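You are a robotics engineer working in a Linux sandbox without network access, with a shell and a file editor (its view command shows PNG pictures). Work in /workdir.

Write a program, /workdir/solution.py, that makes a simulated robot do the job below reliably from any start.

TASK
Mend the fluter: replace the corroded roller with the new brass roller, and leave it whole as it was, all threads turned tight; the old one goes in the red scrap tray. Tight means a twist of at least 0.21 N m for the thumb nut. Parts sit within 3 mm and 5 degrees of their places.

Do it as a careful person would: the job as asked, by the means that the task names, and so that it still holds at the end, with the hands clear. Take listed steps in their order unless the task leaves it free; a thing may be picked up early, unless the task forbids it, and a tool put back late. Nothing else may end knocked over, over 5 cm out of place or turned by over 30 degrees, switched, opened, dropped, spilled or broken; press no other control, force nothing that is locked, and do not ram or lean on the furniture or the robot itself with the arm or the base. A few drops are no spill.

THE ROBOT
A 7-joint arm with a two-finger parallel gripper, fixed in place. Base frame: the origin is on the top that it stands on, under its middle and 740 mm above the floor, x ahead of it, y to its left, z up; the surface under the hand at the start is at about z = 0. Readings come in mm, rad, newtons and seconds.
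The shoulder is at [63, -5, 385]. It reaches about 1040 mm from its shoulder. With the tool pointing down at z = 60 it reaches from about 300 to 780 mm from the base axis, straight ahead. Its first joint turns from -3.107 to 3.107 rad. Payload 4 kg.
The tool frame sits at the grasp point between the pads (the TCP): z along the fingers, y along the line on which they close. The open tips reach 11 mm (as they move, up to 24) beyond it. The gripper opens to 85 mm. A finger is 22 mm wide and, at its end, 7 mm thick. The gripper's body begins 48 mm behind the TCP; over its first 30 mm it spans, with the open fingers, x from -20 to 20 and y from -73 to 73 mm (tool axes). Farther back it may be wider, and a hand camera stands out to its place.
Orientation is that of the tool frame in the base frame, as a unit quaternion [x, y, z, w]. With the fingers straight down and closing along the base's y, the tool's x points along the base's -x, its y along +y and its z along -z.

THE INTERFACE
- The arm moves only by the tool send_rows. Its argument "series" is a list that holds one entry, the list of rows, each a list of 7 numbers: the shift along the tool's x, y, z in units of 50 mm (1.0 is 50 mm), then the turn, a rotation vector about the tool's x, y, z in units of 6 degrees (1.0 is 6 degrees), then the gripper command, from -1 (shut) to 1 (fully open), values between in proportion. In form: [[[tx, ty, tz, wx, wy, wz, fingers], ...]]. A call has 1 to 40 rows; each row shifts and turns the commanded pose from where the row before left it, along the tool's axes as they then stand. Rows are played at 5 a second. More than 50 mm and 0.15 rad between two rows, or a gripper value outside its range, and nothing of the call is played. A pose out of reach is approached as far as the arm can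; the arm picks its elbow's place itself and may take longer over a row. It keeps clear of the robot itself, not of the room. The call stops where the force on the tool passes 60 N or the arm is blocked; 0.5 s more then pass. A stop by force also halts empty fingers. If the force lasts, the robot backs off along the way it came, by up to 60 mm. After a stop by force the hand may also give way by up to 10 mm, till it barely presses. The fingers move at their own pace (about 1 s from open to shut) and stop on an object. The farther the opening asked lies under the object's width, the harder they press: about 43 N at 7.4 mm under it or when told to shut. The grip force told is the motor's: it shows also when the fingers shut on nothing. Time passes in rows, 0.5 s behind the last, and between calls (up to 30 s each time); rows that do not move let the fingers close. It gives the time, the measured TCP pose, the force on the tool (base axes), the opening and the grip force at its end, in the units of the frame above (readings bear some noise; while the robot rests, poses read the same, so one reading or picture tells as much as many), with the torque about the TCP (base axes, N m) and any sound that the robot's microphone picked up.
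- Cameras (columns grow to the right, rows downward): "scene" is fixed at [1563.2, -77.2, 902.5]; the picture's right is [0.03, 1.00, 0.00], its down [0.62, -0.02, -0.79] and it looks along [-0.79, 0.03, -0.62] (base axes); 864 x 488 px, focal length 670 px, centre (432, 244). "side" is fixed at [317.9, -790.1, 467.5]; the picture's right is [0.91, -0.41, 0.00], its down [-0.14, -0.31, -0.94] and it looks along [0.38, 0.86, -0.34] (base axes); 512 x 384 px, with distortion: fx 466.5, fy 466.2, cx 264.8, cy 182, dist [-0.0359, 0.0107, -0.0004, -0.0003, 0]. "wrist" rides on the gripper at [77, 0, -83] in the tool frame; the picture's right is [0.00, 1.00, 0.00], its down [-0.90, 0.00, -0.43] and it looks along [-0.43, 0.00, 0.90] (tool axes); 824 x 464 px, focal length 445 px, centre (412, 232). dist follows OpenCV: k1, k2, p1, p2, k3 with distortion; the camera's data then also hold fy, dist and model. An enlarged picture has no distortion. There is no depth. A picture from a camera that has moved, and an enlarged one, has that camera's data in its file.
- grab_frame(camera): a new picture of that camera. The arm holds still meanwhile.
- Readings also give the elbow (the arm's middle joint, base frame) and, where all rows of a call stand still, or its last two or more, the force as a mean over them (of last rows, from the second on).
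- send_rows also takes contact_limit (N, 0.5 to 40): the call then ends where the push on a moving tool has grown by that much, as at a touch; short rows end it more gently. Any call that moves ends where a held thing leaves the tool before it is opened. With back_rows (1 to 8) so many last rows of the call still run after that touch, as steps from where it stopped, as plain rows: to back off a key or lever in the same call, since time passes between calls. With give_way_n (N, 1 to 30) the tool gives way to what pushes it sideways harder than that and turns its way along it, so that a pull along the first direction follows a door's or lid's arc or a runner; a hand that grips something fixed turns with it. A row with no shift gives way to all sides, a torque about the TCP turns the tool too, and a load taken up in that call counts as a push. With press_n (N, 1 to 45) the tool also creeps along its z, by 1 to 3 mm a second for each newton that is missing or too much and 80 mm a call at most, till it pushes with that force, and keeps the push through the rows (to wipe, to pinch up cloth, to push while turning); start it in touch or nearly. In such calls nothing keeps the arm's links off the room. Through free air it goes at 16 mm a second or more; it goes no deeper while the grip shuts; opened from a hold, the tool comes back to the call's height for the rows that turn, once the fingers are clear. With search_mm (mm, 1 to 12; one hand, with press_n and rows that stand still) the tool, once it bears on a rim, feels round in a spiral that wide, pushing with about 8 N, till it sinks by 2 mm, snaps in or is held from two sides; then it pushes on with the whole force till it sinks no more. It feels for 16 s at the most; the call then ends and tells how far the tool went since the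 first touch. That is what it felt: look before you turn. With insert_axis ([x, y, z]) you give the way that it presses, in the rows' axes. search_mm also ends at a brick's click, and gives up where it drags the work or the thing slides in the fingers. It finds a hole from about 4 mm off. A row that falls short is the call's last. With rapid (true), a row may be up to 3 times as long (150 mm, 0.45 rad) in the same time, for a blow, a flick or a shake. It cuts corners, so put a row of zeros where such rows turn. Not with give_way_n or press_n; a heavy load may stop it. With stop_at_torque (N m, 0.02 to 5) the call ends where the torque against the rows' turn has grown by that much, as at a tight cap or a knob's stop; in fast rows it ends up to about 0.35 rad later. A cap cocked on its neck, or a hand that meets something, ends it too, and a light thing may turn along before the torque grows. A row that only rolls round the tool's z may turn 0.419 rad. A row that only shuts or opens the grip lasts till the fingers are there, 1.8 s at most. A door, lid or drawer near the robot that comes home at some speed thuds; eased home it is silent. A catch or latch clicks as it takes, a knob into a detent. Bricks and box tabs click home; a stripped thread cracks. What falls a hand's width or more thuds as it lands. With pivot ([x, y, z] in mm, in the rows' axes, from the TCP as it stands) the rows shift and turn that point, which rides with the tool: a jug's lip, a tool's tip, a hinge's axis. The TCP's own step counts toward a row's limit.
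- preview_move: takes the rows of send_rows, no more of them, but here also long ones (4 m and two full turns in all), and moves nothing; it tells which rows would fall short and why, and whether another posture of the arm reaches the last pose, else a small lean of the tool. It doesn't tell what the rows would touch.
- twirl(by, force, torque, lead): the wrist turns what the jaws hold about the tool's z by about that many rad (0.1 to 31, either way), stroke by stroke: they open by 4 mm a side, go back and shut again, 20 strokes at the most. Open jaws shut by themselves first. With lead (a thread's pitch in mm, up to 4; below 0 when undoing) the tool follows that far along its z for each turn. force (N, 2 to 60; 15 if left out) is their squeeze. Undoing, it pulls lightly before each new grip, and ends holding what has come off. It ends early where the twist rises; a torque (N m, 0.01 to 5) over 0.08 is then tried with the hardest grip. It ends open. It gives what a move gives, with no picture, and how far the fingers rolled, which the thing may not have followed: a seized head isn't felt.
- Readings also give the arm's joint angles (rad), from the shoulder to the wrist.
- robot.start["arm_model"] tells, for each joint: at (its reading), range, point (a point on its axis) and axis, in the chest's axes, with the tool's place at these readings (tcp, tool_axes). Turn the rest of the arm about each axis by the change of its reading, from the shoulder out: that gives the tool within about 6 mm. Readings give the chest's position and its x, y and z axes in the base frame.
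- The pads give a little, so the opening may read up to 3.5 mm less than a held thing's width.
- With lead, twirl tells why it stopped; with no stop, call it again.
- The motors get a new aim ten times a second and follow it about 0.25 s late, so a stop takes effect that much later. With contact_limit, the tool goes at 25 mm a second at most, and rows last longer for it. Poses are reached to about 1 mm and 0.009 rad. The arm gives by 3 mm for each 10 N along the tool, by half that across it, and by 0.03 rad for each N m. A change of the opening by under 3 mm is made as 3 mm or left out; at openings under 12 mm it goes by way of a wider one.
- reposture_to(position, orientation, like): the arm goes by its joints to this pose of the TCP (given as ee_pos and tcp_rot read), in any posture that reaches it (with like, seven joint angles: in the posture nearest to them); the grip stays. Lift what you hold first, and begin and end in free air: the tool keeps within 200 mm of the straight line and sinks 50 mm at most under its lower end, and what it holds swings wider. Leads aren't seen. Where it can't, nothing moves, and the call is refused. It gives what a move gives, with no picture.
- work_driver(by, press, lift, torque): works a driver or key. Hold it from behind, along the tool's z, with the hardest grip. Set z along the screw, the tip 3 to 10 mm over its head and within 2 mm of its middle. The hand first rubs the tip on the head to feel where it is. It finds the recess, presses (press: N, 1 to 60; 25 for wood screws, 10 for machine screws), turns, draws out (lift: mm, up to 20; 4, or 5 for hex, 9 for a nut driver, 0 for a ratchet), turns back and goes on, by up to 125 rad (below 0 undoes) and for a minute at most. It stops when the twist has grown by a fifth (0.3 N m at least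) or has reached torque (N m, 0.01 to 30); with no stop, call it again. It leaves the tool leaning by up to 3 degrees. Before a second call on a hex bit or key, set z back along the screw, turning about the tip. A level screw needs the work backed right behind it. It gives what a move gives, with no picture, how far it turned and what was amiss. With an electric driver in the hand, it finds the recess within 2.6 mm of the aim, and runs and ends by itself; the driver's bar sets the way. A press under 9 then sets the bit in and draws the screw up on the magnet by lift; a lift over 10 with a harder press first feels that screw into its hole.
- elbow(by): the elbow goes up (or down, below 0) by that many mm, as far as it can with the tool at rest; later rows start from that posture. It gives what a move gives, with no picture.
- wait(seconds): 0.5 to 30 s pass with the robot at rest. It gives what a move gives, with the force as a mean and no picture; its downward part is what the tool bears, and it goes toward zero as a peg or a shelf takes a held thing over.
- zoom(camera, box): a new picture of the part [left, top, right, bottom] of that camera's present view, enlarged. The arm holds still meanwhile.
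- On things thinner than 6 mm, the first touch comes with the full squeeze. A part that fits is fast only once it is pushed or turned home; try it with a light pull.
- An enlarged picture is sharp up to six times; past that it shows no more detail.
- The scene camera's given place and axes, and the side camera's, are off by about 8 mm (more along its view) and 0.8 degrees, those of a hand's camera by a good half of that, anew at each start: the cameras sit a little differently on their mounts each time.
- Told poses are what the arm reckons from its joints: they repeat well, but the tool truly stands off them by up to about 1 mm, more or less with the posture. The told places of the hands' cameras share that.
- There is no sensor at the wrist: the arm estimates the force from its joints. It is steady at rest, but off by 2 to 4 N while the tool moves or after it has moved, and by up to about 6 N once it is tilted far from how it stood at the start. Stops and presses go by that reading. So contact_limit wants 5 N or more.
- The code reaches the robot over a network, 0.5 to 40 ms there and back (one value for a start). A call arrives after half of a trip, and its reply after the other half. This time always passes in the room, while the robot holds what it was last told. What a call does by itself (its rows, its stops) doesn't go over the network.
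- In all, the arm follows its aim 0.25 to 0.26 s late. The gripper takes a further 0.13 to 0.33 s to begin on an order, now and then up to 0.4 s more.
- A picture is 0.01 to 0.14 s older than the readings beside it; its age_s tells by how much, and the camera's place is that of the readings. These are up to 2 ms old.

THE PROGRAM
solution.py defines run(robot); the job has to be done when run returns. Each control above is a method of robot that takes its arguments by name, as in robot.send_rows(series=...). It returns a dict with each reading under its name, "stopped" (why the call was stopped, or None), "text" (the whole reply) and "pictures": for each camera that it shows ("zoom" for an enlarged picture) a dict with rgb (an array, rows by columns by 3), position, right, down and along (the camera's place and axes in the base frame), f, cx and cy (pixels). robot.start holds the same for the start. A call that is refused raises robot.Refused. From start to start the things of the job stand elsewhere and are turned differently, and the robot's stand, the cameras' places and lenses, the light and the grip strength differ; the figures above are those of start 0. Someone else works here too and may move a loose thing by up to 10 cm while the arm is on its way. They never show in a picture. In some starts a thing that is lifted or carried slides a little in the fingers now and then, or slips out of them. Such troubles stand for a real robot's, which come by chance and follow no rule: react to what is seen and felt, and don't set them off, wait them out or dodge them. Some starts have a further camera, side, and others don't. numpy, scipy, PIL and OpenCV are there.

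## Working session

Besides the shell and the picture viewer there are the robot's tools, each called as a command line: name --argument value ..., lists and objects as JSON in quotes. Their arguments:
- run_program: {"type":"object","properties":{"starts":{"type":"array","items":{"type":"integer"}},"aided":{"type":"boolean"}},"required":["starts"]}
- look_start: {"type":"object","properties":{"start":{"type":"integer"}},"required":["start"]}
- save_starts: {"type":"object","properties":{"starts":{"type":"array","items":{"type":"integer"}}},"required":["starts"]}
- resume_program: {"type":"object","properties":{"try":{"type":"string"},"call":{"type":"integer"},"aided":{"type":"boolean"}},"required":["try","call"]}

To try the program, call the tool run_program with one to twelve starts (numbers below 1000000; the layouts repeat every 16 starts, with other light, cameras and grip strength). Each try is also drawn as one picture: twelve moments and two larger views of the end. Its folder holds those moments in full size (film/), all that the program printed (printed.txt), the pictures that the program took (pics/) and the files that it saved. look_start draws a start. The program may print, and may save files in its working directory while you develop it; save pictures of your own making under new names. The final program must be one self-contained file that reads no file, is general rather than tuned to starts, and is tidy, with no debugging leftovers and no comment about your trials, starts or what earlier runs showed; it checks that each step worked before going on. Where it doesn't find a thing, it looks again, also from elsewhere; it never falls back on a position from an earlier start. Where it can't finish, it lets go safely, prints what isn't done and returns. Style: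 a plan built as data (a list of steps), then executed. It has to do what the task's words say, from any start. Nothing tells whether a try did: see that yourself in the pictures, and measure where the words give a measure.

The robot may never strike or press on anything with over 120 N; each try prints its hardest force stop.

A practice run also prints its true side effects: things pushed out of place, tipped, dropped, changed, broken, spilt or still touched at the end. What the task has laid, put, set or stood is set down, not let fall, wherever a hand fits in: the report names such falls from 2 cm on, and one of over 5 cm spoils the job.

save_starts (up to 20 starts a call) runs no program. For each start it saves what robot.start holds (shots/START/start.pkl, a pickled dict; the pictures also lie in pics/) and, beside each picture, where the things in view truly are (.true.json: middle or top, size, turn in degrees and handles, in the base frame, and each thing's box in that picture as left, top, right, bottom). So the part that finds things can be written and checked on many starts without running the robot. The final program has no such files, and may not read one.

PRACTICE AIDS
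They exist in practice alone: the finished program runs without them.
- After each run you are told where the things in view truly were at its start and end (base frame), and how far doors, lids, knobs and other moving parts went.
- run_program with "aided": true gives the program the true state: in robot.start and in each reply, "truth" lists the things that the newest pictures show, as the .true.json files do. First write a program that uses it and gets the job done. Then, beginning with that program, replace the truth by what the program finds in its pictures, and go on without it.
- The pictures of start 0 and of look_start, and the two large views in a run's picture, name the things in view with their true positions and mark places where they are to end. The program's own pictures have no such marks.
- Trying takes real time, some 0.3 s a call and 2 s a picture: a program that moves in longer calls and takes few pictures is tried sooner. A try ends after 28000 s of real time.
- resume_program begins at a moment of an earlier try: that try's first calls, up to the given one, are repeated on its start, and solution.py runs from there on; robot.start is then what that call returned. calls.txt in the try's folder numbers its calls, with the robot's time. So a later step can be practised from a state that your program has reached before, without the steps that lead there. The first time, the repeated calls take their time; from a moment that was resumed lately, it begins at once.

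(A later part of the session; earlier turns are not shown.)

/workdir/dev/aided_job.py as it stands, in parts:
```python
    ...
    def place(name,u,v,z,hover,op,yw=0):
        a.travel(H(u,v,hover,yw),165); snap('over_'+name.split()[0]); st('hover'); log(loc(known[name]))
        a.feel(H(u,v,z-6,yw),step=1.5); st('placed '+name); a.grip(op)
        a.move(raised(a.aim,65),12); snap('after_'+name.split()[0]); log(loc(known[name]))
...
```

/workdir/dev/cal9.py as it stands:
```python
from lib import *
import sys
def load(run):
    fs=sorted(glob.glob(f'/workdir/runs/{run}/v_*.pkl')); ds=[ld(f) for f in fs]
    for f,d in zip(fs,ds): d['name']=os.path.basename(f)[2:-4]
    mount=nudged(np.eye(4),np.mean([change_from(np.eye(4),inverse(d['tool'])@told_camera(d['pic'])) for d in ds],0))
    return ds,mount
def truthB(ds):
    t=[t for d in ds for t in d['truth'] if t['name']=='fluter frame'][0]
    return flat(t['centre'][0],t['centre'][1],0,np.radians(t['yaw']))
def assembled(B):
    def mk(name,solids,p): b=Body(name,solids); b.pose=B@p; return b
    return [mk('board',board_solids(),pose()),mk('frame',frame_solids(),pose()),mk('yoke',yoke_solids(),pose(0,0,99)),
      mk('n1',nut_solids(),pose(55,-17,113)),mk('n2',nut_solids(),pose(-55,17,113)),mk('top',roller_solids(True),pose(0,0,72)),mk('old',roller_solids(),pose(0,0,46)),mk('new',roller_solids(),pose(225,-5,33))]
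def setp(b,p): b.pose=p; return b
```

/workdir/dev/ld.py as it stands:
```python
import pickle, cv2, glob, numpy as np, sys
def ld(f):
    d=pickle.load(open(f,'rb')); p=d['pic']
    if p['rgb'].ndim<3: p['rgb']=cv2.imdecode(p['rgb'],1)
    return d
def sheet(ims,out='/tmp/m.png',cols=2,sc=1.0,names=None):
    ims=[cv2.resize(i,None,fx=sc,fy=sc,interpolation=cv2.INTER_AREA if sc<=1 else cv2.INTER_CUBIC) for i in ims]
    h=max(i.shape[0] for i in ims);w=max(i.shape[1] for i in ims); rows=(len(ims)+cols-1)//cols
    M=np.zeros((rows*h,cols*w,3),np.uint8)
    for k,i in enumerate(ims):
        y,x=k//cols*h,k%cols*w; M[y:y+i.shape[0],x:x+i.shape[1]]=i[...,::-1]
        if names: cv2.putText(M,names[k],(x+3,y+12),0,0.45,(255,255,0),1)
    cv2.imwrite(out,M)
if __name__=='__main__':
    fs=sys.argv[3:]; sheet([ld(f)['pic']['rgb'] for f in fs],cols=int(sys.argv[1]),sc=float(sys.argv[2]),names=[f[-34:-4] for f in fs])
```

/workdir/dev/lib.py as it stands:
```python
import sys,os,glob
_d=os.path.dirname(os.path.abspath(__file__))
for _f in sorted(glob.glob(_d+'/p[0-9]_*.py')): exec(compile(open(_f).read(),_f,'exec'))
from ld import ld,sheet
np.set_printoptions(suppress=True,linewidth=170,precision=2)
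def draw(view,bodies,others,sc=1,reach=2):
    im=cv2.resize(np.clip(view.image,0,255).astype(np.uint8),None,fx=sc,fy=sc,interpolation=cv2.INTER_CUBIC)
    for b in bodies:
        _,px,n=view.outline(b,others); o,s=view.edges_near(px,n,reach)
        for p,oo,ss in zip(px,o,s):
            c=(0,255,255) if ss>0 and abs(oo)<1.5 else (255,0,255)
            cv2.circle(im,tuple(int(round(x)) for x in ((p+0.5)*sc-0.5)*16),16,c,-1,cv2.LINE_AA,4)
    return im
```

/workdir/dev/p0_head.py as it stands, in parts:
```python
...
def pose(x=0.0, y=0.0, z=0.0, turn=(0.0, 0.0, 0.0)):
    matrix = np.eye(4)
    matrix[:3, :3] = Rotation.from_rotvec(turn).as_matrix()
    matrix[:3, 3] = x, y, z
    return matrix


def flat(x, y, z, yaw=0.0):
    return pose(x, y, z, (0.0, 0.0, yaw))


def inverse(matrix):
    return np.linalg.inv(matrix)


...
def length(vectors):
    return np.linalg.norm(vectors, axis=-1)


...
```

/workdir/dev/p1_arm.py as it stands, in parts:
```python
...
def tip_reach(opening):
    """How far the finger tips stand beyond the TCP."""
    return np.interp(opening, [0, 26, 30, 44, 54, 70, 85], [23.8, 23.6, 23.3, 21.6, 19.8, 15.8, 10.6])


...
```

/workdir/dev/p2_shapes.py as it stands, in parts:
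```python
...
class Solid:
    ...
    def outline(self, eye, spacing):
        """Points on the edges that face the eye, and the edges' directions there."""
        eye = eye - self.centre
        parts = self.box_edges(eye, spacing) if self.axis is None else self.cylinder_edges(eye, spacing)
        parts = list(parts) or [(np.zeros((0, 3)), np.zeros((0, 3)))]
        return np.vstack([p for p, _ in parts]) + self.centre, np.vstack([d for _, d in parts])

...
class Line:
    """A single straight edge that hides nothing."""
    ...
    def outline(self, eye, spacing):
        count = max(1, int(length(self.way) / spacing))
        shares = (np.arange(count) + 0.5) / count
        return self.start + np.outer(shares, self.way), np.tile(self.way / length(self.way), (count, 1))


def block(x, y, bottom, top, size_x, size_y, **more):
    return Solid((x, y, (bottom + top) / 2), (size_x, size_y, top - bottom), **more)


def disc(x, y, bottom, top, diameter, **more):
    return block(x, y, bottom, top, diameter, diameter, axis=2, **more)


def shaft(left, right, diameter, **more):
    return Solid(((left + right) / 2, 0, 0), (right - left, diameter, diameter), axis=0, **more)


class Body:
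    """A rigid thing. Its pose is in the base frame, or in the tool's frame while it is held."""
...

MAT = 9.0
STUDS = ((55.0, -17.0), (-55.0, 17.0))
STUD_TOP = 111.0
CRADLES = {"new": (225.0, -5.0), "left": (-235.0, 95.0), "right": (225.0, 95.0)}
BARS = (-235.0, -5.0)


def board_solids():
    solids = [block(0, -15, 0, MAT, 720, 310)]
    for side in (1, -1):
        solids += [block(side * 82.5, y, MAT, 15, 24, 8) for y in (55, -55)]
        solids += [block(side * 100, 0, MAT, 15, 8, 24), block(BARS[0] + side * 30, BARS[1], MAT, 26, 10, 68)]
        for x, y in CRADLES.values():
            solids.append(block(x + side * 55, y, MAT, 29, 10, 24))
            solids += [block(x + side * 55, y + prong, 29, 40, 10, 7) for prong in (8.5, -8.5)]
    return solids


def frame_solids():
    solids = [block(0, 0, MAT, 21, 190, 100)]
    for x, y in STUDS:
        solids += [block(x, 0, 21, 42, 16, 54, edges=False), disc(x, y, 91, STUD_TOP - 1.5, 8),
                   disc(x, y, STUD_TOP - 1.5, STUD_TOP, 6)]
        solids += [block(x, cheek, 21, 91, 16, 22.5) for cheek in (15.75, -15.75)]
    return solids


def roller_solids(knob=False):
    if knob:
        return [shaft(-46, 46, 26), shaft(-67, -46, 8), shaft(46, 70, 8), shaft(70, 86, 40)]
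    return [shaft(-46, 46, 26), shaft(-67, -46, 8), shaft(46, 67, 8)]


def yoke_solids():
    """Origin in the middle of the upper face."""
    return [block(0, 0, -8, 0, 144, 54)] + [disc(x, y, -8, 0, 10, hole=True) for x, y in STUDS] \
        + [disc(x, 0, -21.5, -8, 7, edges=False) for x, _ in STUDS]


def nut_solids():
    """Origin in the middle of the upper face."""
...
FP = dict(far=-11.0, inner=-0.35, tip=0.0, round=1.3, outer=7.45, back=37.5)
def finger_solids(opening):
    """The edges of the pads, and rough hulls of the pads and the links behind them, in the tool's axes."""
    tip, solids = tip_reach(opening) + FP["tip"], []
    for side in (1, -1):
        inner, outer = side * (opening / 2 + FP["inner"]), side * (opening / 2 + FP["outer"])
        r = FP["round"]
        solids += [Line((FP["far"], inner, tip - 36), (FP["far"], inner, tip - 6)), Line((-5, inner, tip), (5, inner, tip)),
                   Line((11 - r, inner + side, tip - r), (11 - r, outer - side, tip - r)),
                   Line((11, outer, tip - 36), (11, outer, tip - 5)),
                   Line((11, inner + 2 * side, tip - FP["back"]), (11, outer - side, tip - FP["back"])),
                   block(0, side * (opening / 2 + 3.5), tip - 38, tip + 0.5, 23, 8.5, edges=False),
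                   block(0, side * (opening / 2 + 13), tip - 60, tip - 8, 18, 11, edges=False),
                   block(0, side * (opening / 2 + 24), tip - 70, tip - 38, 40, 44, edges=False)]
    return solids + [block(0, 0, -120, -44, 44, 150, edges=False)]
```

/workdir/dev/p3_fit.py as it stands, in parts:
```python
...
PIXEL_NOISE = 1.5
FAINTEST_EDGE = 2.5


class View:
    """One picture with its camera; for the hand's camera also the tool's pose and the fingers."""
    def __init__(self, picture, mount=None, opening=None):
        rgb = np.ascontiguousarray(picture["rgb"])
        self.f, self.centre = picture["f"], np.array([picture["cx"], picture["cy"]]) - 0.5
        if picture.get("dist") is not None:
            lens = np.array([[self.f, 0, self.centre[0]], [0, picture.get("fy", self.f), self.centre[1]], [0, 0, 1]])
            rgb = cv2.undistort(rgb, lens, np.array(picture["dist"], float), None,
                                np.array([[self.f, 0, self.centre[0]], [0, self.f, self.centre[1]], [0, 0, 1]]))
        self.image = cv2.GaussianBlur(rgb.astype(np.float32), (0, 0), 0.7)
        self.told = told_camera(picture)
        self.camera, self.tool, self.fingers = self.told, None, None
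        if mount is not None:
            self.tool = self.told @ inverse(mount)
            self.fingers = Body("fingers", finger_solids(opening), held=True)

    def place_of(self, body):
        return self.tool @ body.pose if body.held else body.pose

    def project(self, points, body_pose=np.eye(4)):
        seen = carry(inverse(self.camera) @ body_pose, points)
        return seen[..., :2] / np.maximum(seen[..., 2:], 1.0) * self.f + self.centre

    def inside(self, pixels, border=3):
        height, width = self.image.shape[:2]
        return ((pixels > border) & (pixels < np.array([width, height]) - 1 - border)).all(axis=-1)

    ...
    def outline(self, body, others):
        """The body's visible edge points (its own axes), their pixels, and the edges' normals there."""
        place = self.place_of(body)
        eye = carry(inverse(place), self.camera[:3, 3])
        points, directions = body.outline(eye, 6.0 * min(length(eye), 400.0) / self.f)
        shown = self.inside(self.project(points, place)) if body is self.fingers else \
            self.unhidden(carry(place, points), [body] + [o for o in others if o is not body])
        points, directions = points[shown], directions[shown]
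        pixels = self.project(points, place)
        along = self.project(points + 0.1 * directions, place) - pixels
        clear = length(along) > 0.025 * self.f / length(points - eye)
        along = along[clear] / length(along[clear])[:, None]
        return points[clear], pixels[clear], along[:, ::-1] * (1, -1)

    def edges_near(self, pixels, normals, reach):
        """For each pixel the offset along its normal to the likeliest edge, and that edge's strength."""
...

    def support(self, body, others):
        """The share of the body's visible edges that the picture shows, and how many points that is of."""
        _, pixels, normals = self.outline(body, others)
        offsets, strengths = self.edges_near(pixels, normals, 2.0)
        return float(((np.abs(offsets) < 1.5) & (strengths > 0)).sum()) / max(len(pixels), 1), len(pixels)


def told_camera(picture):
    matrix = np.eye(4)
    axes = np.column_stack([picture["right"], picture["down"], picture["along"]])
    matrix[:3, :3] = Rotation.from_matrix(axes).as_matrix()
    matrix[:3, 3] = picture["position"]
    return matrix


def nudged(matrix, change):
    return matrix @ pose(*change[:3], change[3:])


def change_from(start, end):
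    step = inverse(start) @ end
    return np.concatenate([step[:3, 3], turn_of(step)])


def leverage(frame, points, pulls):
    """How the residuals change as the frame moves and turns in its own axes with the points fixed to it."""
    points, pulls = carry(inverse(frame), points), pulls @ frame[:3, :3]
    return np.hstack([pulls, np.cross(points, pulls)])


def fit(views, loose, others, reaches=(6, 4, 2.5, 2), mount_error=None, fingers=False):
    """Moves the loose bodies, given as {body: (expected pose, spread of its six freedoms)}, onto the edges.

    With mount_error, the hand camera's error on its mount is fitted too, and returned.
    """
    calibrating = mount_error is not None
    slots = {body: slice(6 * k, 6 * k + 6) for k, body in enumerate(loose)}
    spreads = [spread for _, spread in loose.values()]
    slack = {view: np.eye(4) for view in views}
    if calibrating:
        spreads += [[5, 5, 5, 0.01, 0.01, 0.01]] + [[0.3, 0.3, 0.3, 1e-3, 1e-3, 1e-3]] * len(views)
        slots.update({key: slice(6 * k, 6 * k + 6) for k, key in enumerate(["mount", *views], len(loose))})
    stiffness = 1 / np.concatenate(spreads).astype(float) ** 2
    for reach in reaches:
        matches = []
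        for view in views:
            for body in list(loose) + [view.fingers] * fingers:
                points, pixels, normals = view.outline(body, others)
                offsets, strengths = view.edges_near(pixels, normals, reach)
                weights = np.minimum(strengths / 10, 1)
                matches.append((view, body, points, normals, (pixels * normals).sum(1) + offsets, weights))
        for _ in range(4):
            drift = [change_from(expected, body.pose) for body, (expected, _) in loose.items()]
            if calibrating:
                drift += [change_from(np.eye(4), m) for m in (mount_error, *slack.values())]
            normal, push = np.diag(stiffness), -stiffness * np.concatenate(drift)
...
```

View /tmp/m.png

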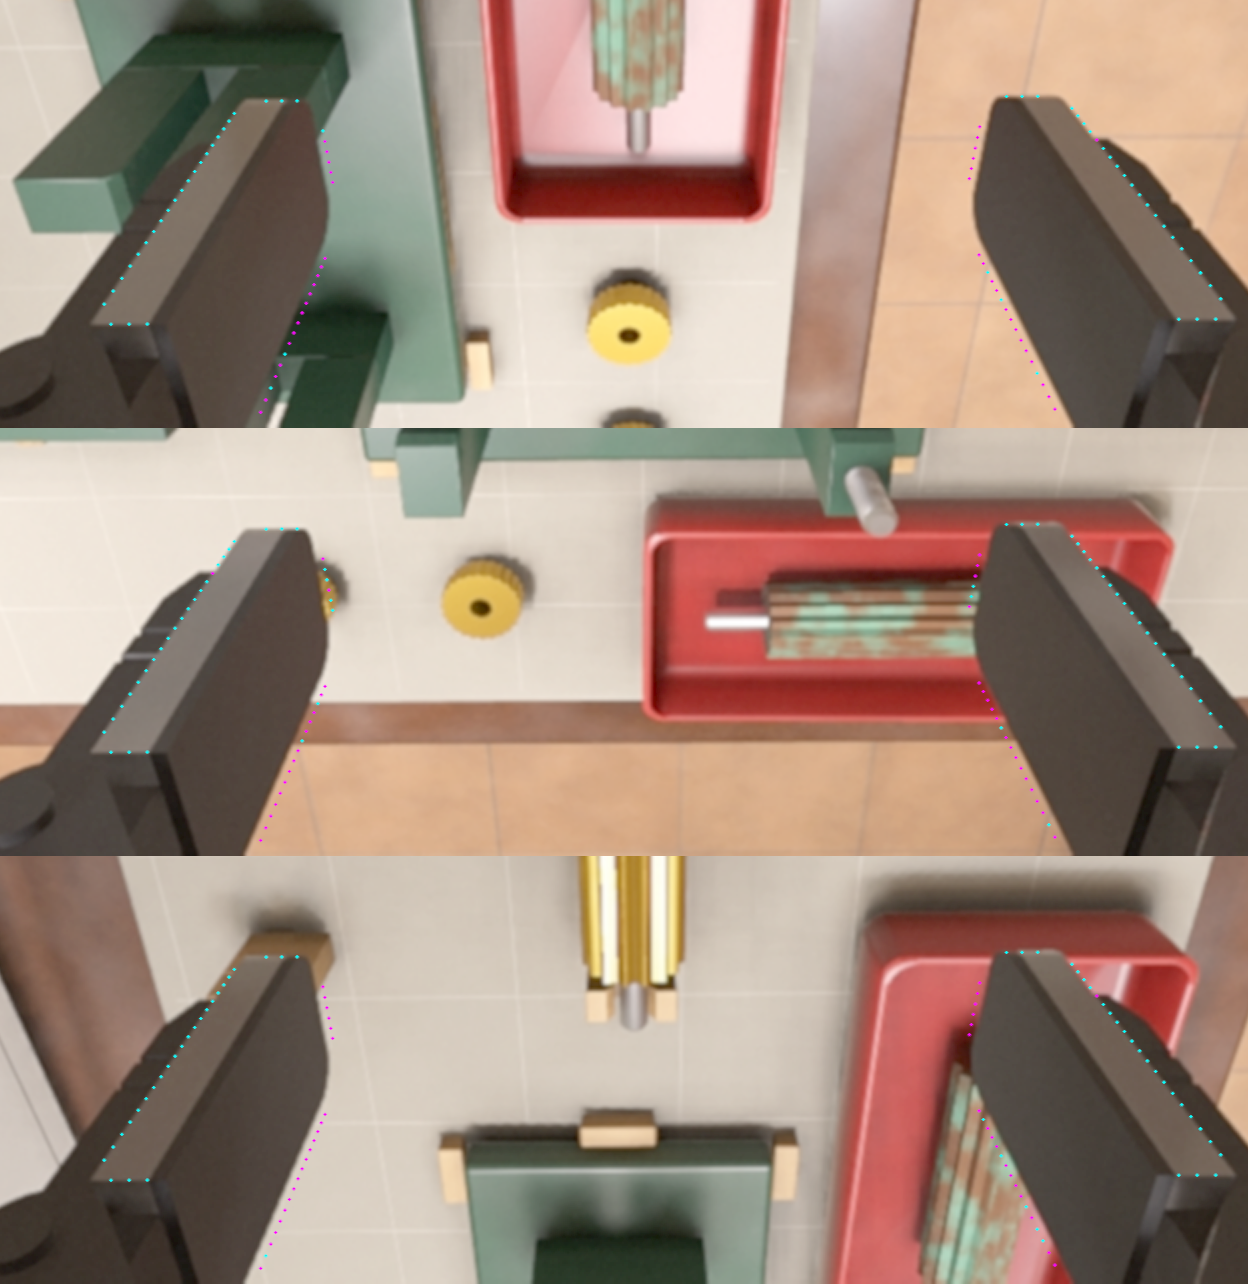

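```bash
cd /workdir/dev; python3 - <<'E'
import json,glob,numpy as np
for k in range(16):
    T={}
    for f in glob.glob(f'../shots/{k}/pics/*.true.json'):
        for t in json.load(open(f))['things']:
            if 'centre' in t: T[t['name']]=t
            elif 'top' in t: T['tray']=dict(centre=t['top'],yaw=t['yaw'])
    y=T['green yoke']; a=np.radians(y['yaw']); R=np.array([[np.cos(a),np.sin(a)],[-np.sin(a),np.cos(a)]])
    out=[k,y['centre'][:2],y['yaw']]
    for n in ('fluter leaflet','tray','new brass roller'):
        if n in T: out.append((np.round(R@(np.array(T[n]['centre'][:2])-y['centre'][:2])).tolist(),T[n]['yaw']-y['yaw']))
    out.append([n for n in T if n not in('fluter leaflet','tray','new brass roller','green yoke','thumb nut','top roller','corroded roller')])
    print(*out)
import pickle
s=pickle.load(open('../shots/0/start.pkl','rb'))
print(s.keys()); print(s['arm_model'])
E
```

```text
0 [559.0, -106.0] 45.0 ([-8.0, 283.0], -5.0) ([225.0, -105.0], 0.0) ([225.0, -6.0], 0.0) []
1 [470.0, 320.0] 90.0 ([12.0, 284.0], 5.0) ([225.0, -105.0], 0.0) ([225.0, -6.0], 0.0) ['fluter frame']
2 [470.0, 320.0] 90.0 ([9.0, 258.0], 1.0) ([225.0, -105.0], 0.0) ([225.0, -6.0], 0.0) ['fluter frame', 'fluter work board']
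3 [530.0, -7.0] 135.0 ([-45.0, 285.0], 7.0) ([177.0, -116.0], -4.0) ([225.0, -6.0], 0.0) ['fluter frame', 'fluter work board', 'red scrap tray']
4 [470.0, 320.0] 90.0 ([-18.0, 273.0], 4.0) ([90.0, -113.0], -1.0) ([225.0, -6.0], 0.0) ['fluter frame', 'fluter work board', 'red scrap tray']
5 [470.0, 320.0] 90.0 ([1.0, 273.0], -2.0) ([225.0, -105.0], 0.0) ([225.0, -6.0], 0.0) ['fluter frame', 'fluter work board', 'red scrap tray']
6 [470.0, 320.0] 90.0 ([19.0, 281.0], 6.0) ([225.0, -105.0], 0.0) ([225.0, -6.0], 0.0) ['fluter frame']
7 [559.0, -106.0] 45.0 ([-17.0, 266.0], -2.0) ([225.0, -105.0], 0.0) ([225.0, -6.0], 0.0) ['fluter frame', 'fluter work board']
8 [559.0, -106.0] 45.0 ([9.0, 301.0], 3.0) ([225.0, -105.0], 0.0) ([225.0, -6.0], 0.0) ['fluter frame', 'fluter work board']
9 [530.0, 64.0] 135.0 ([-45.0, 296.0], -6.0) ([240.0, -101.0], -189.0) ([225.0, -6.0], 0.0) ['fluter frame', 'fluter work board', 'red scrap tray']
10 [601.0, -7.0] 135.0 ([-93.0, 266.0], 2.0) ([209.0, -98.0], -14.0) ([225.0, -6.0], 0.0) ['fluter frame', 'fluter work board', 'red scrap tray']
11 [470.0, 320.0] 90.0 ([17.0, 297.0], 12.0) ([225.0, -105.0], 0.0) ([225.0, -6.0], 0.0) []
12 [559.0, -106.0] 45.0 ([9.0, 313.0], -3.0) ([225.0, -105.0], 0.0) ([225.0, -6.0], 0.0) ['fluter frame', 'fluter work board', 'red scrap tray']
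13 [470.0, 320.0] 90.0 ([-33.0, 270.0], 2.0) ([225.0, -105.0], 0.0) ([225.0, -6.0], 0.0) ['fluter frame', 'fluter work board', 'red scrap tray']
14 [559.0, -106.0] 45.0 ([-17.0, 266.0], 0.0) ([240.0, -98.0], 3.0) ([225.0, -6.0], 0.0) ['fluter frame', 'fluter work board', 'red scrap tray']
15 [470.0, 320.0] 90.0 ([-42.0, 267.0], -2.0) ([225.0, -105.0], 0.0) ([225.0, -6.0], 0.0) ['fluter frame', 'fluter work board']
dict_keys(['stopped', 'text', 'clock', 'ee_pos', 'tcp_rot', 'ft_force', 'ft_torque', 'width', 'gripper_force', 'joint angles', 'elbow', 'chest position', 'chest axes', 'pictures', 'arm_model'])
{'at': [0.55449, 0.47316, -0.20996, 1.56992, 0.10612, 1.11073, 2.35288], 'range': [[-3.05433, 3.05433], [-2.19911, 2.19911], [-3.05433, 3.05433], [0.03491, 2.53073], [-3.05433, 3.05433], [-2.04204, 2.04204], [-3.05433, 3.05433]], 'point': [[60.0, 0.0, -128.3], [62.8, -4.6, 0.0], [147.7, 40.5, 187.3], [224.9, 95.6, 375.2], [352.1, 232.8, 283.1], [418.8, 300.3, 235.9], [418.6, 300.3, 68.5]], 'axis': [[0.0, 0.0, 1.0], [-0.5265, 0.8502, 0.0], [-0.3874, -0.2399, -0.8901], [-0.6726, 0.7339, 0.0949], [-0.6309, -0.6357, 0.4448], [-0.7098, 0.7044, 0.0], [0.0007, 0.0006, 1.0]], 'slides': [False, False, False, False, False, False, False], 'tcp': [418.5, 300.2, -73.6], 'tool_axes': [[-1.0, -0.0005, 0.0007], [-0.0005, 1.0, -0.0006], [-0.0007, -0.0006, -1.0]]}
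```

```bash
cd /workdir/dev; python3 - <<'E'
from lib import *
import pickle
ims=[]
for k in (0,4,3,10):
    s=pickle.load(open(f'../shots/{k}/start.pkl','rb')); ims.append(s['pictures']['scene']['rgb'])
sheet(ims,cols=2)
E
```

```text
(no output)
```

View /tmp/m.png

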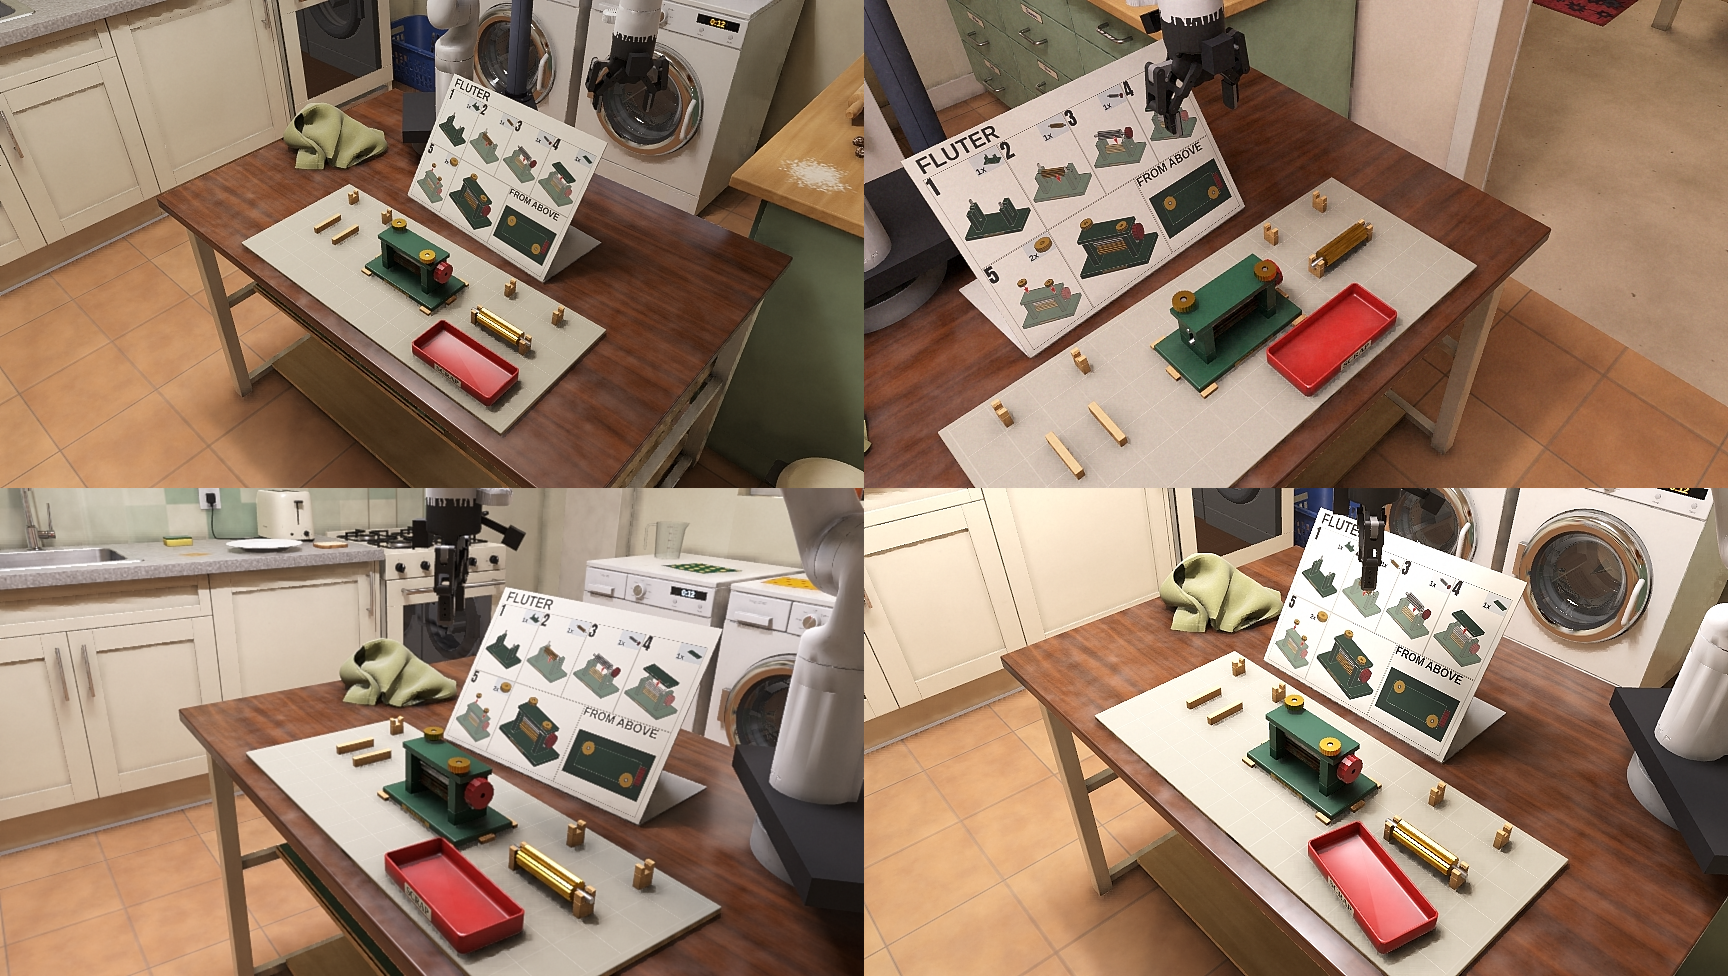

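```bash
cd /workdir/dev; python3 - <<'E'
s=open('p2_shapes.py').read()
a=s.index('MAT = 9.0')
s=s[:a]+'''MAT = 9.0
STUDS = ((55.0, -17.0), (-55.0, 17.0))
STUD_TOP = 111.0
CRADLES = {"new": (225.0, -5.0), "left": (-235.0, 95.0), "right": (225.0, 95.0)}
BARS = (-235.0, -5.0)


def board_solids():
    solids = [block(0, -15, 0, MAT, 720, 310)]
    for side in (1, -1):
        solids += [block(side * 83, y, MAT, 16, 24, 8) for y in (55, -55)]
        solids += [block(side * 100, 0, MAT, 16, 8, 24), block(BARS[0] + side * 30, BARS[1], MAT, 25.5, 10, 70)]
        for x, y in CRADLES.values():
            solids.append(block(x + side * 56, y, MAT, 29, 10, 24))
            solids += [block(x + side * 56, y + prong, 29, 39.5, 10, 7) for prong in (8.5, -8.5)]
    return solids


def frame_solids():
    solids = [block(0, 0, MAT, 21, 190, 100)]
    for x, y in STUDS:
        solids += [block(x, 0, 21, 42, 16, 56, edges=False), disc(x, y, 90, STUD_TOP - 1.2, 8),
                   disc(x, y, STUD_TOP - 1.2, STUD_TOP, 6)]
        solids += [block(x, cheek, 21, 90, 16, 23.2) for cheek in (16.3, -16.3)]
    return solids


def roller_solids(knob=False):
    """Origin in the middle of the fluted part."""
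    right = [shaft(46, 72, 8), shaft(72, 86, 39.4)] if knob else [shaft(46, 67, 8)]
    return [shaft(-46, 46, 25.5), shaft(-67, -46, 8)] + right


def yoke_solids():
    """Origin in the middle of the upper face."""
    return [block(0, 0, -9, 0, 144, 54)] + [disc(x, y, -9, 0, 9.2, hole=True) for x, y in STUDS] \\
        + [disc(x, 0, -21.5, -9, 7, edges=False) for x, _ in STUDS]


def nut_solids():
    """Origin in the middle of the upper face."""
    return [disc(0, 0, -14, 0, 29.4), disc(0, 0, -14, 0, 7.7, hole=True)]


def tray_solids():
    """Origin under the middle of the floor; the round corners are left out."""
    return [block(0, side * 41, 0, 26, 168, 3) for side in (1, -1)] \\
        + [block(side * 88.5, 0, 0, 26, 3, 73) for side in (1, -1)] + [block(0, 0, 0, 4, 176, 81, edges=False)]


def hand_solids(opening):
    """The edges of the pads, and rough hulls of fingers, gripper and camera, in the tool's axes."""
    tip, solids = tip_reach(opening), []
    for side in (1, -1):
        inner, outer = side * (opening / 2 + 0.35), side * (opening / 2 + 7.2)
        solids += [Line((-11, inner, tip - 36), (-11, inner, tip - 6)), Line((-5, inner, tip), (5, inner, tip)),
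                   Line((9.7, inner + side, tip - 1.3), (9.7, outer - side, tip - 1.3)),
                   Line((11, outer, tip - 36), (11, outer, tip - 5)),
                   Line((11, inner + 2 * side, tip - 37.5), (11, outer - side, tip - 37.5)),
                   block(0, side * (opening / 2 + 3.5), tip - 38, tip + 0.5, 23, 8.5, edges=False),
                   block(0, side * (opening / 2 + 11), tip - 60, tip - 8, 18, 9, edges=False),
                   block(0, side * (opening / 4 + 35), tip - 75, tip - 38, 40, 50 - opening / 4, edges=False)]
    return solids + [block(0, 0, -120, -46, 44, 146, edges=False)]
'''
open('p2_shapes.py','w').write(s)

s=open('p3_fit.py').read()
s=s.replace('finger_solids','hand_solids')
s=s.replace('''        self.camera, self.tool, self.fingers = self.told, None, None
''','''        self.camera, self.tool, self.fingers = self.told, None, None
        self.edge_maps = {}
''')
s=s.replace('''        """The body's visible edge points (its own axes), their pixels, and the edges' normals there."""''',
'''        """The body's visible edge points and directions (its own axes), and their pixels and normals."""''')
s=s.replace("        return points[clear], pixels[clear], along[:, ::-1] * (1, -1)","        return points[clear], directions[clear], pixels[clear], along[:, ::-1] * (1, -1)")
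a=s.index('    def support'); b=s.index('def told_camera')
s=s[:a]+'''    def support(self, body, others):
        """The share of the body's visible edges that the picture shows; a body all but hidden gets none."""
        _, directions, pixels, normals = self.outline(body, others)
        if len(pixels) < FEWEST_POINTS:
            return 0.0
        offsets, strengths = self.edges_near(pixels, normals, 2.0)
        return float(balanced(directions) @ (np.minimum(strengths / 6, 1) * np.clip(2.2 - np.abs(offsets), 0, 1)))

    def edge_map(self, slack):
        """For each of eight directions, how clear an edge runs that way within slack pixels."""
        if slack not in self.edge_maps:
            dx, dy = (cv2.Sobel(self.image, cv2.CV_32F, *order, scale=0.25) for order in ((1, 0), (0, 1)))
            xx, yy, xy = (dx * dx).mean(axis=2), (dy * dy).mean(axis=2), (dx * dy).mean(axis=2)
            strength, direction = np.sqrt(xx + yy), 0.5 * np.arctan2(-2 * xy, yy - xx)
            clearness = strength ** 2 / (strength ** 2 + 12.0 ** 2)
            window = cv2.getStructuringElement(cv2.MORPH_ELLIPSE, (2 * slack + 1,) * 2)
            maps = [cv2.dilate(clearness * np.clip(5 * np.cos(2 * (direction - k * np.pi / 8)) - 3.6, 0, 1), window)
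                    for k in range(8)]
            self.edge_maps[slack] = np.pad(maps, ((0, 0), (1, 1), (1, 1)), constant_values=0.3).astype(np.float32)
        return self.edge_maps[slack]

    def likeness(self, points, directions, places, slack):
        """For each place (base frame), how well the picture shows the edge points there."""
        maps, weights, scores = self.edge_map(slack), balanced(directions), []
        for first in range(0, len(places), 4000):
            seen = (inverse(self.camera) @ places[first:first + 4000]).astype(np.float32)
            x, y, z = (seen[:, :3, :3] @ points.T.astype(np.float32) + seen[:, :3, 3:]).transpose(1, 0, 2)
            dx, dy, dz = (seen[:, :3, :3] @ directions.T.astype(np.float32)).transpose(1, 0, 2)
            x, y = x / np.maximum(z, 1), y / np.maximum(z, 1)
            slot = np.rint(np.arctan2(dy - y * dz, dx - x * dz) * (8 / np.pi)).astype(int) % 8
            columns = np.clip(x * self.f + (self.centre[0] + 1.5), 0, maps.shape[2] - 1).astype(int)
            rows = np.clip(y * self.f + (self.centre[1] + 1.5), 0, maps.shape[1] - 1).astype(int)
            scores.append(maps[slot, rows, columns] @ weights)
        return np.concatenate(scores)

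    def slack_for(self, place, step):
        """The pixels that half a step of a search makes at that place."""
        return int(np.clip(round(0.5 * step * self.f / length(place[:3, 3] - self.camera[:3, 3])), 1, 12))


def balanced(directions):
    """Weights that let the edges along a body count as much as those across it."""
    along = np.abs(directions[:, 0]) > 0.7
    weights = 1 / (np.where(along, along.sum(), (~along).sum()) + 4.0)
    return weights / weights.sum()


'''+s[b:]
s=s.replace("points, pixels, normals = view.outline(body, others)","points, _, pixels, normals = view.outline(body, others)")
s=s.replace("FAINTEST_EDGE = 2.5","FAINTEST_EDGE = 2.5\nFEWEST_POINTS = 14")
s+='''

def grid(*axes):
    """Poses for all combinations of the values given for x, y, z and the turns about them."""
    values = np.stack(np.meshgrid(*axes, indexing="ij"), axis=-1).reshape(-1, 6).astype(float)
    poses = np.tile(np.eye(4), (len(values), 1, 1))
    poses[:, :3, :3], poses[:, :3, 3] = Rotation.from_rotvec(values[:, 3:]).as_matrix(), values[:, :3]
    return poses


def span(reach, step):
    count = int(round(reach / step))
    return step * np.arange(-count, count + 1)


def peaks(poses, scores, points, apart, count):
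    """The best poses, no two of which put the points at nearly the same places."""
    order = np.argsort(-scores)[:3000]
    corners = points[:: max(1, len(points) // 8)]
    places = corners @ poses[order, :3, :3].transpose(0, 2, 1) + poses[order, None, :3, 3]
    found = []
    while len(order) and len(found) < count:
        found.append(poses[order[0]])
        other = length(places - places[0]).max(axis=1) > apart
        order, places = order[other], places[other]
    return found


def locate(view, body, others, reach, spread, step=1.5):
    """Searches round the body's pose, so far in each freedom, and fits it. Returns the support."""
    start = body.pose
    points, directions, _, _ = view.outline(body, others)
    if len(points) < FEWEST_POINTS:
        return 0.0
    steps = [step] * 3 + [step / max(length(points).max(), 30.0)] * 3
    poses = start @ grid(*[span(*pair) for pair in zip(reach, steps)])
    places = view.tool @ poses if body.held else poses
    scores = view.likeness(points, directions, places, view.slack_for(view.place_of(body), step))
    scores -= 0.002 * length(poses[:, :3, 3] - start[:3, 3])
    results = []
    for candidate in [start] + peaks(poses, scores, points, 1.5 * step, 5):
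        body.pose = candidate
        fit([view], {body: (candidate, spread)}, others, (4, 2.5, 2))
        results.append((view.support(body, others), body.pose))
    support, body.pose = max(results, key=lambda result: result[0])
    return support


def sightings(view, body, around, reach, step, yaws, count=6):
    """Likely poses of the body, at any of the yaws, within reach of the given pose and at its height."""
    points, directions = body.outline(np.array([0, 0, 1e4]), 2.0)
    top = np.abs(directions[:, 2]) < 0.9
    every = max(1, top.sum() // 70)
    points, directions = points[top][::every], directions[top][::every]
    poses = flat(*around[:3, 3]) @ grid(span(reach, step), span(reach, step), 0, 0, 0, yaws)
    poses = poses[view.inside(view.project(poses[:, :3, 3]))]
    if len(poses) == 0:
        return []
    slack = view.slack_for(poses[len(poses) // 2], 1.4 * step)
    return peaks(poses, view.likeness(points, directions, poses, slack), points, 4 * step, count)
'''
open('p3_fit.py','w').write(s)
s=open('lib.py').read()
s=s.replace("_,px,n=view.outline","_,_,px,n=view.outline")
open('lib.py','w').write(s)
E
cat > t_scene.py <<'E'
from cal9 import *
import pickle,json,time
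def truth(k):
    T={}
    for f in glob.glob(f'../shots/{k}/pics/*.true.json'):
        for t in json.load(open(f))['things']:
            if 'centre' in t: T[t['name']]=t
    y=T['green yoke']; return flat(*y['centre'][:2],0,np.radians(y['yaw']))
def moved(solids,by):
    for s in solids: s.centre=s.centre+by
    return solids
for k in (sys.argv[1:] or range(16)):
    s=pickle.load(open(f'../shots/{k}/start.pkl','rb')); B=truth(k)
    for cam in ('scene','side'):
        if cam not in s['pictures']: continue
        t0=time.time()
        v=View(s['pictures'][cam])
        mat=Body('mat',[block(0,0,0,MAT,720,310)])
        c=sightings(v,mat,flat(200,0,0),800,20,np.radians(np.arange(0,180,2.5)),3)
        t1=time.time()
        whole=Body('whole',board_solids()+frame_solids()+moved(yoke_solids(),(0,0,99))+moved(roller_solids(True),(0,0,72))+moved(nut_solids(),(55,-17,113))+moved(nut_solids(),(-55,17,113)))
        res=[]
        for p in c:
            for turn in (0,np.pi):
                whole.pose=p@flat(0,0,0,turn)@pose(0,15)
                fit([v],{whole:(whole.pose,[30,30,15,.02,.02,.1])},[],(12,8,5,3,2))
                e=change_from(B,whole.pose)
                res.append((round(v.support(whole,[]),2),np.round(e[[0,1,2,5]]*[1,1,1,57.3]).tolist()))
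        print(k,cam,round(t1-t0,1),round(time.time()-t1,1),sorted(res,reverse=True)[:3])
E
python3 t_scene.py
```

```text
0 scene 1.1 1.0 [(0.89, [8.0, 33.0, 2.0, -0.0]), (0.59, [7.0, 3.0, 1.0, 180.0]), (0.47, [-552.0, 582.0, -6.0, -87.0])]
0 side 0.5 0.7 [(0.53, [516.0, 646.0, 12.0, -139.0]), (0.51, [362.0, 550.0, 5.0, 39.0]), (0.49, [449.0, 688.0, 27.0, -127.0])]
1 scene 0.6 1.0 [(0.85, [-5.0, -8.0, 4.0, -0.0]), (0.52, [-1.0, -36.0, 0.0, 180.0]), (0.49, [166.0, 248.0, -9.0, 3.0])]
1 side 1.0 0.9 [(0.87, [2.0, 1.0, 2.0, -0.0]), (0.6, [-20.0, -17.0, -8.0, 180.0]), (0.52, [-480.0, 145.0, 4.0, -89.0])]
2 scene 1.1 1.0 [(0.9, [-2.0, 6.0, -14.0, -0.0]), (0.59, [-5.0, -23.0, -17.0, 180.0]), (0.49, [-298.0, 454.0, 17.0, -19.0])]
2 side 0.8 0.8 [(0.88, [-4.0, 9.0, 0.0, -0.0]), (0.59, [-4.0, -22.0, 0.0, 180.0]), (0.56, [-954.0, 727.0, -4.0, -42.0])]
3 scene 0.7 1.0 [(0.91, [-12.0, -14.0, 1.0, 1.0]), (0.53, [-19.0, -43.0, -1.0, -179.0]), (0.46, [-268.0, 745.0, 15.0, -52.0])]
3 side 0.7 0.8 [(0.47, [196.0, 320.0, -6.0, -19.0]), (0.44, [173.0, 264.0, 5.0, 161.0]), (0.39, [708.0, 718.0, -1.0, 145.0])]
4 scene 0.7 1.0 [(0.43, [106.0, 453.0, 15.0, -104.0]), (0.41, [192.0, 592.0, -17.0, -7.0]), (0.41, [185.0, 549.0, -7.0, 173.0])]
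4 side 0.6 0.8 [(0.87, [-5.0, 6.0, 1.0, 0.0]), (0.58, [314.0, 582.0, 0.0, -122.0]), (0.55, [5.0, -7.0, -5.0, 178.0])]
5 scene 1.2 1.0 [(0.91, [-24.0, 9.0, 9.0, 1.0]), (0.62, [-24.0, -21.0, 8.0, -179.0]), (0.51, [-556.0, 571.0, -19.0, -3.0])]
5 side 0.5 0.8 [(0.5, [528.0, 941.0, -13.0, -126.0]), (0.48, [458.0, 934.0, -12.0, 59.0]), (0.44, [484.0, 1051.0, -8.0, 67.0])]
6 scene 0.6 1.0 [(0.53, [16.0, 533.0, 11.0, 82.0]), (0.51, [197.0, 572.0, 19.0, -103.0]), (0.51, [49.0, 542.0, 4.0, -98.0])]
6 side 0.8 0.9 [(0.85, [-0.0, 3.0, -6.0, -0.0]), (0.53, [-1139.0, 1100.0, 5.0, 56.0]), (0.48, [-1130.0, 1091.0, -3.0, -133.0])]
7 scene 1.1 1.0 [(0.91, [9.0, 35.0, -0.0, -1.0]), (0.62, [9.0, 5.0, -1.0, 179.0]), (0.52, [-250.0, 40.0, 5.0, -1.0])]
7 side 0.6 0.9 [(0.8, [-11.0, 7.0, -4.0, 1.0]), (0.53, [200.0, 492.0, 9.0, 52.0]), (0.52, [226.0, 478.0, 9.0, -127.0])]
8 scene 0.7 1.0 [(0.48, [188.0, 519.0, -0.0, 61.0]), (0.46, [211.0, 502.0, 2.0, -119.0]), (0.43, [163.0, 471.0, -2.0, 64.0])]
8 side 0.8 0.8 [(0.74, [-3.0, 5.0, -7.0, -1.0]), (0.6, [-742.0, 608.0, 15.0, -35.0]), (0.6, [-921.0, 706.0, -4.0, -28.0])]
9 scene 0.8 1.0 [(0.87, [-19.0, 9.0, 7.0, 0.0]), (0.51, [-23.0, -14.0, 2.0, -179.0]), (0.43, [-548.0, 158.0, -8.0, -87.0])]
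9 side 0.7 0.8 [(0.82, [6.0, 7.0, -2.0, 0.0]), (0.5, [6.0, -23.0, -2.0, -180.0]), (0.47, [500.0, 917.0, -7.0, -114.0])]
10 scene 0.7 1.0 [(0.91, [-2.0, 14.0, 12.0, -0.0]), (0.59, [-5.0, -14.0, 10.0, 180.0]), (0.54, [-198.0, 593.0, -32.0, -71.0])]
10 side 0.8 0.9 [(0.82, [1.0, 5.0, -5.0, 0.0]), (0.66, [-302.0, 400.0, 0.0, 132.0]), (0.64, [-271.0, 419.0, 10.0, -48.0])]
11 scene 0.5 0.9 [(0.38, [324.0, 743.0, 12.0, -122.0]), (0.38, [285.0, 675.0, 7.0, -119.0]), (0.38, [225.0, 606.0, 9.0, -124.0])]
11 side 0.6 0.8 [(0.82, [-11.0, 14.0, 6.0, 1.0]), (0.66, [429.0, 883.0, 10.0, 57.0]), (0.65, [440.0, 869.0, 23.0, -120.0])]
12 scene 1.0 1.0 [(0.86, [1.0, 12.0, -2.0, -1.0]), (0.48, [-2.0, -13.0, -6.0, 180.0]), (0.41, [-466.0, 569.0, -12.0, -105.0])]
12 side 0.5 0.7 [(0.63, [455.0, 708.0, 18.0, 45.0]), (0.53, [489.0, 709.0, 13.0, -133.0]), (0.52, [415.0, 646.0, 5.0, -134.0])]
13 scene 1.0 1.0 [(0.87, [-0.0, 10.0, -22.0, 0.0]), (0.57, [1.0, -21.0, -21.0, -180.0]), (0.48, [-421.0, 1017.0, 31.0, -55.0])]
13 side 0.5 0.8 [(0.53, [506.0, 1014.0, -2.0, -121.0]), (0.5, [478.0, 1024.0, 5.0, 59.0]), (0.5, [387.0, 1047.0, 4.0, -98.0])]
14 scene 1.0 1.0 [(0.89, [-7.0, -2.0, -1.0, 0.0]), (0.52, [-75.0, 942.0, 9.0, -63.0]), (0.51, [-568.0, 592.0, -23.0, 78.0])]
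14 side 0.5 0.8 [(0.5, [377.0, 547.0, 21.0, 39.0]), (0.48, [416.0, 550.0, 15.0, -138.0]), (0.4, [394.0, 423.0, -6.0, 58.0])]
15 scene 0.7 1.1 [(0.88, [-5.0, 8.0, -1.0, -0.0]), (0.52, [-5.0, -22.0, -2.0, 180.0]), (0.44, [157.0, 348.0, -3.0, 178.0])]
15 side 0.7 0.8 [(0.83, [-8.0, -5.0, -3.0, -0.0]), (0.55, [-3.0, -39.0, -1.0, -180.0]), (0.53, [56.0, 568.0, -20.0, 68.0])]
```

```bash
cd /workdir/dev; python3 - <<'E'
s=open('p3_fit.py').read()
s=s.replace('''    return peaks(poses, view.likeness(points, directions, poses, slack), points, 4 * step, count)''','''    clutter = view.likeness(points, np.cross(directions, (0, 0, 1)), poses, slack)
    return peaks(poses, view.likeness(points, directions, poses, slack) - 0.7 * clutter, points, 4 * step, count)''')
open('p3_fit.py','w').write(s)
E
python3 t_scene.py | cut -c1-130
```

```text
0 scene 2.1 1.0 [(0.89, [8.0, 33.0, 2.0, -0.0]), (0.54, [-1.0, 13.0, -8.0, 180.0]), (0.53, [16.0, 2.0, 11.0, 4.0])]
0 side 0.9 0.7 [(0.53, [187.0, 9.0, -17.0, 0.0]), (0.49, [449.0, 688.0, 27.0, -127.0]), (0.49, [127.0, 8.0, -17.0, -1.0])]
1 scene 1.0 0.9 [(0.85, [-5.0, -8.0, 4.0, -0.0]), (0.53, [2.0, -32.0, -4.0, 180.0]), (0.48, [161.0, -3.0, -6.0, -0.0])]
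1 side 1.6 0.8 [(0.87, [2.0, 1.0, 2.0, -0.0]), (0.6, [-19.0, -18.0, -7.0, 180.0]), (0.5, [11.0, -41.0, 9.0, 5.0])]
2 scene 1.8 0.9 [(0.9, [-2.0, 6.0, -14.0, -0.0]), (0.59, [-5.0, -23.0, -17.0, 180.0]), (0.29, [-978.0, -188.0, 22.0, -6.0])]
2 side 1.4 0.8 [(0.88, [-4.0, 9.0, 0.0, -0.0]), (0.59, [-4.0, -22.0, 0.0, 180.0]), (0.46, [-494.0, 154.0, 1.0, -89.0])]
3 scene 1.1 0.9 [(0.91, [-12.0, -14.0, 1.0, 1.0]), (0.53, [-18.0, -43.0, -1.0, -179.0]), (0.51, [-7.0, -5.0, 3.0, 6.0])]
3 side 1.2 0.7 [(0.49, [111.0, 7.0, 5.0, -1.0]), (0.47, [196.0, 320.0, -6.0, -19.0]), (0.44, [173.0, 264.0, 5.0, 161.0])]
4 scene 1.0 0.9 [(0.87, [-9.0, 0.0, 12.0, 0.0]), (0.46, [-8.0, -30.0, 12.0, -180.0]), (0.43, [153.0, 3.0, 10.0, 0.0])]
4 side 1.0 0.9 [(0.74, [0.0, 16.0, -1.0, -1.0]), (0.57, [-16.0, -24.0, 10.0, -178.0]), (0.49, [100.0, -54.0, 13.0, 0.0])]
5 scene 2.1 0.9 [(0.92, [-24.0, 9.0, 9.0, 1.0]), (0.57, [-31.0, -11.0, -2.0, -179.0]), (0.47, [-198.0, 1066.0, 3.0, 118.0])]
5 side 0.8 0.8 [(0.48, [118.0, 2.0, 1.0, -1.0]), (0.44, [124.0, -22.0, -5.0, 179.0]), (0.42, [268.0, 127.0, 18.0, 87.0])]
6 scene 1.0 1.0 [(0.52, [206.0, 578.0, -7.0, -103.0]), (0.5, [181.0, 595.0, -17.0, 77.0]), (0.45, [164.0, 11.0, -1.0, 0.0])]
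6 side 1.4 0.8 [(0.85, [-0.0, 3.0, -6.0, -0.0]), (0.44, [-12.0, -15.0, -13.0, -180.0]), (0.41, [-517.0, 150.0, -14.0, -88.0])]
7 scene 2.0 0.9 [(0.91, [9.0, 35.0, -0.0, -1.0]), (0.62, [9.0, 5.0, -1.0, 179.0]), (0.55, [31.0, 950.0, 34.0, -59.0])]
7 side 1.0 0.8 [(0.81, [-11.0, 7.0, -4.0, 1.0]), (0.57, [5.0, 41.0, -20.0, 3.0]), (0.48, [-4.0, 11.0, -10.0, -174.0])]
8 scene 0.9 0.9 [(0.82, [-6.0, -2.0, -6.0, 0.0]), (0.44, [-6.0, -26.0, -11.0, 179.0]), (0.4, [161.0, 4.0, -15.0, 0.0])]
8 side 1.1 0.7 [(0.74, [-3.0, 5.0, -7.0, -1.0]), (0.63, [-889.0, 634.0, 4.0, 152.0]), (0.6, [-909.0, 697.0, -1.0, -28.0])]
9 scene 1.1 0.9 [(0.87, [-19.0, 9.0, 7.0, 0.0]), (0.51, [-23.0, -14.0, 2.0, -179.0]), (0.44, [-32.0, 27.0, -3.0, 173.0])]
9 side 1.0 0.7 [(0.82, [6.0, 7.0, -2.0, 0.0]), (0.5, [6.0, -23.0, -2.0, -180.0]), (0.49, [124.0, 8.0, -2.0, -2.0])]
10 scene 1.1 0.9 [(0.91, [-2.0, 14.0, 12.0, -0.0]), (0.59, [-5.0, -14.0, 10.0, 180.0]), (0.55, [-24.0, 953.0, -1.0, 105.0])]
10 side 1.1 0.8 [(0.82, [0.0, 5.0, -5.0, 0.0]), (0.58, [54.0, -53.0, 29.0, 3.0]), (0.55, [21.0, -29.0, 11.0, 179.0])]
11 scene 0.8 0.8 [(0.88, [1.0, -0.0, -6.0, -0.0]), (0.5, [5.0, -26.0, -11.0, 179.0]), (0.44, [180.0, 11.0, -34.0, -1.0])]
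11 side 1.0 0.8 [(0.82, [-11.0, 14.0, 6.0, 1.0]), (0.59, [166.0, 12.0, -6.0, -5.0]), (0.58, [-39.0, -55.0, 28.0, -5.0])]
12 scene 1.6 0.9 [(0.86, [1.0, 12.0, -2.0, -1.0]), (0.5, [-68.0, 1030.0, 13.0, -60.0]), (0.48, [-2.0, -13.0, -6.0, 180.0])]
12 side 0.7 0.7 [(0.45, [65.0, -41.0, -3.0, 177.0]), (0.43, [74.0, -7.0, -9.0, -3.0]), (0.39, [337.0, 192.0, -24.0, 88.0])]
13 scene 1.7 0.9 [(0.77, [1.0, 14.0, -18.0, -0.0]), (0.53, [-877.0, 568.0, 31.0, -34.0]), (0.52, [38.0, -43.0, 20.0, 178.0])]
13 side 0.7 0.7 [(0.71, [6.0, 7.0, -2.0, 1.0]), (0.49, [11.0, -24.0, -1.0, -179.0]), (0.48, [158.0, -13.0, -3.0, -4.0])]
14 scene 1.5 0.9 [(0.89, [-7.0, -2.0, -1.0, 0.0]), (0.55, [-94.0, 527.0, -11.0, -70.0]), (0.49, [-12.0, -25.0, -6.0, -180.0])]
14 side 0.6 0.7 [(0.44, [108.0, -15.0, 7.0, -4.0]), (0.37, [116.0, -39.0, -2.0, 176.0]), (0.35, [588.0, 448.0, 4.0, -75.0])]
15 scene 1.1 0.9 [(0.88, [-5.0, 8.0, -1.0, -0.0]), (0.52, [-5.0, -22.0, -2.0, 180.0]), (0.43, [153.0, -16.0, -15.0, 179.0])]
15 side 0.9 0.8 [(0.83, [-8.0, -5.0, -3.0, -0.0]), (0.47, [-7.0, -46.0, 3.0, 179.0]), (0.45, [319.0, 152.0, -13.0, 90.0])]
```

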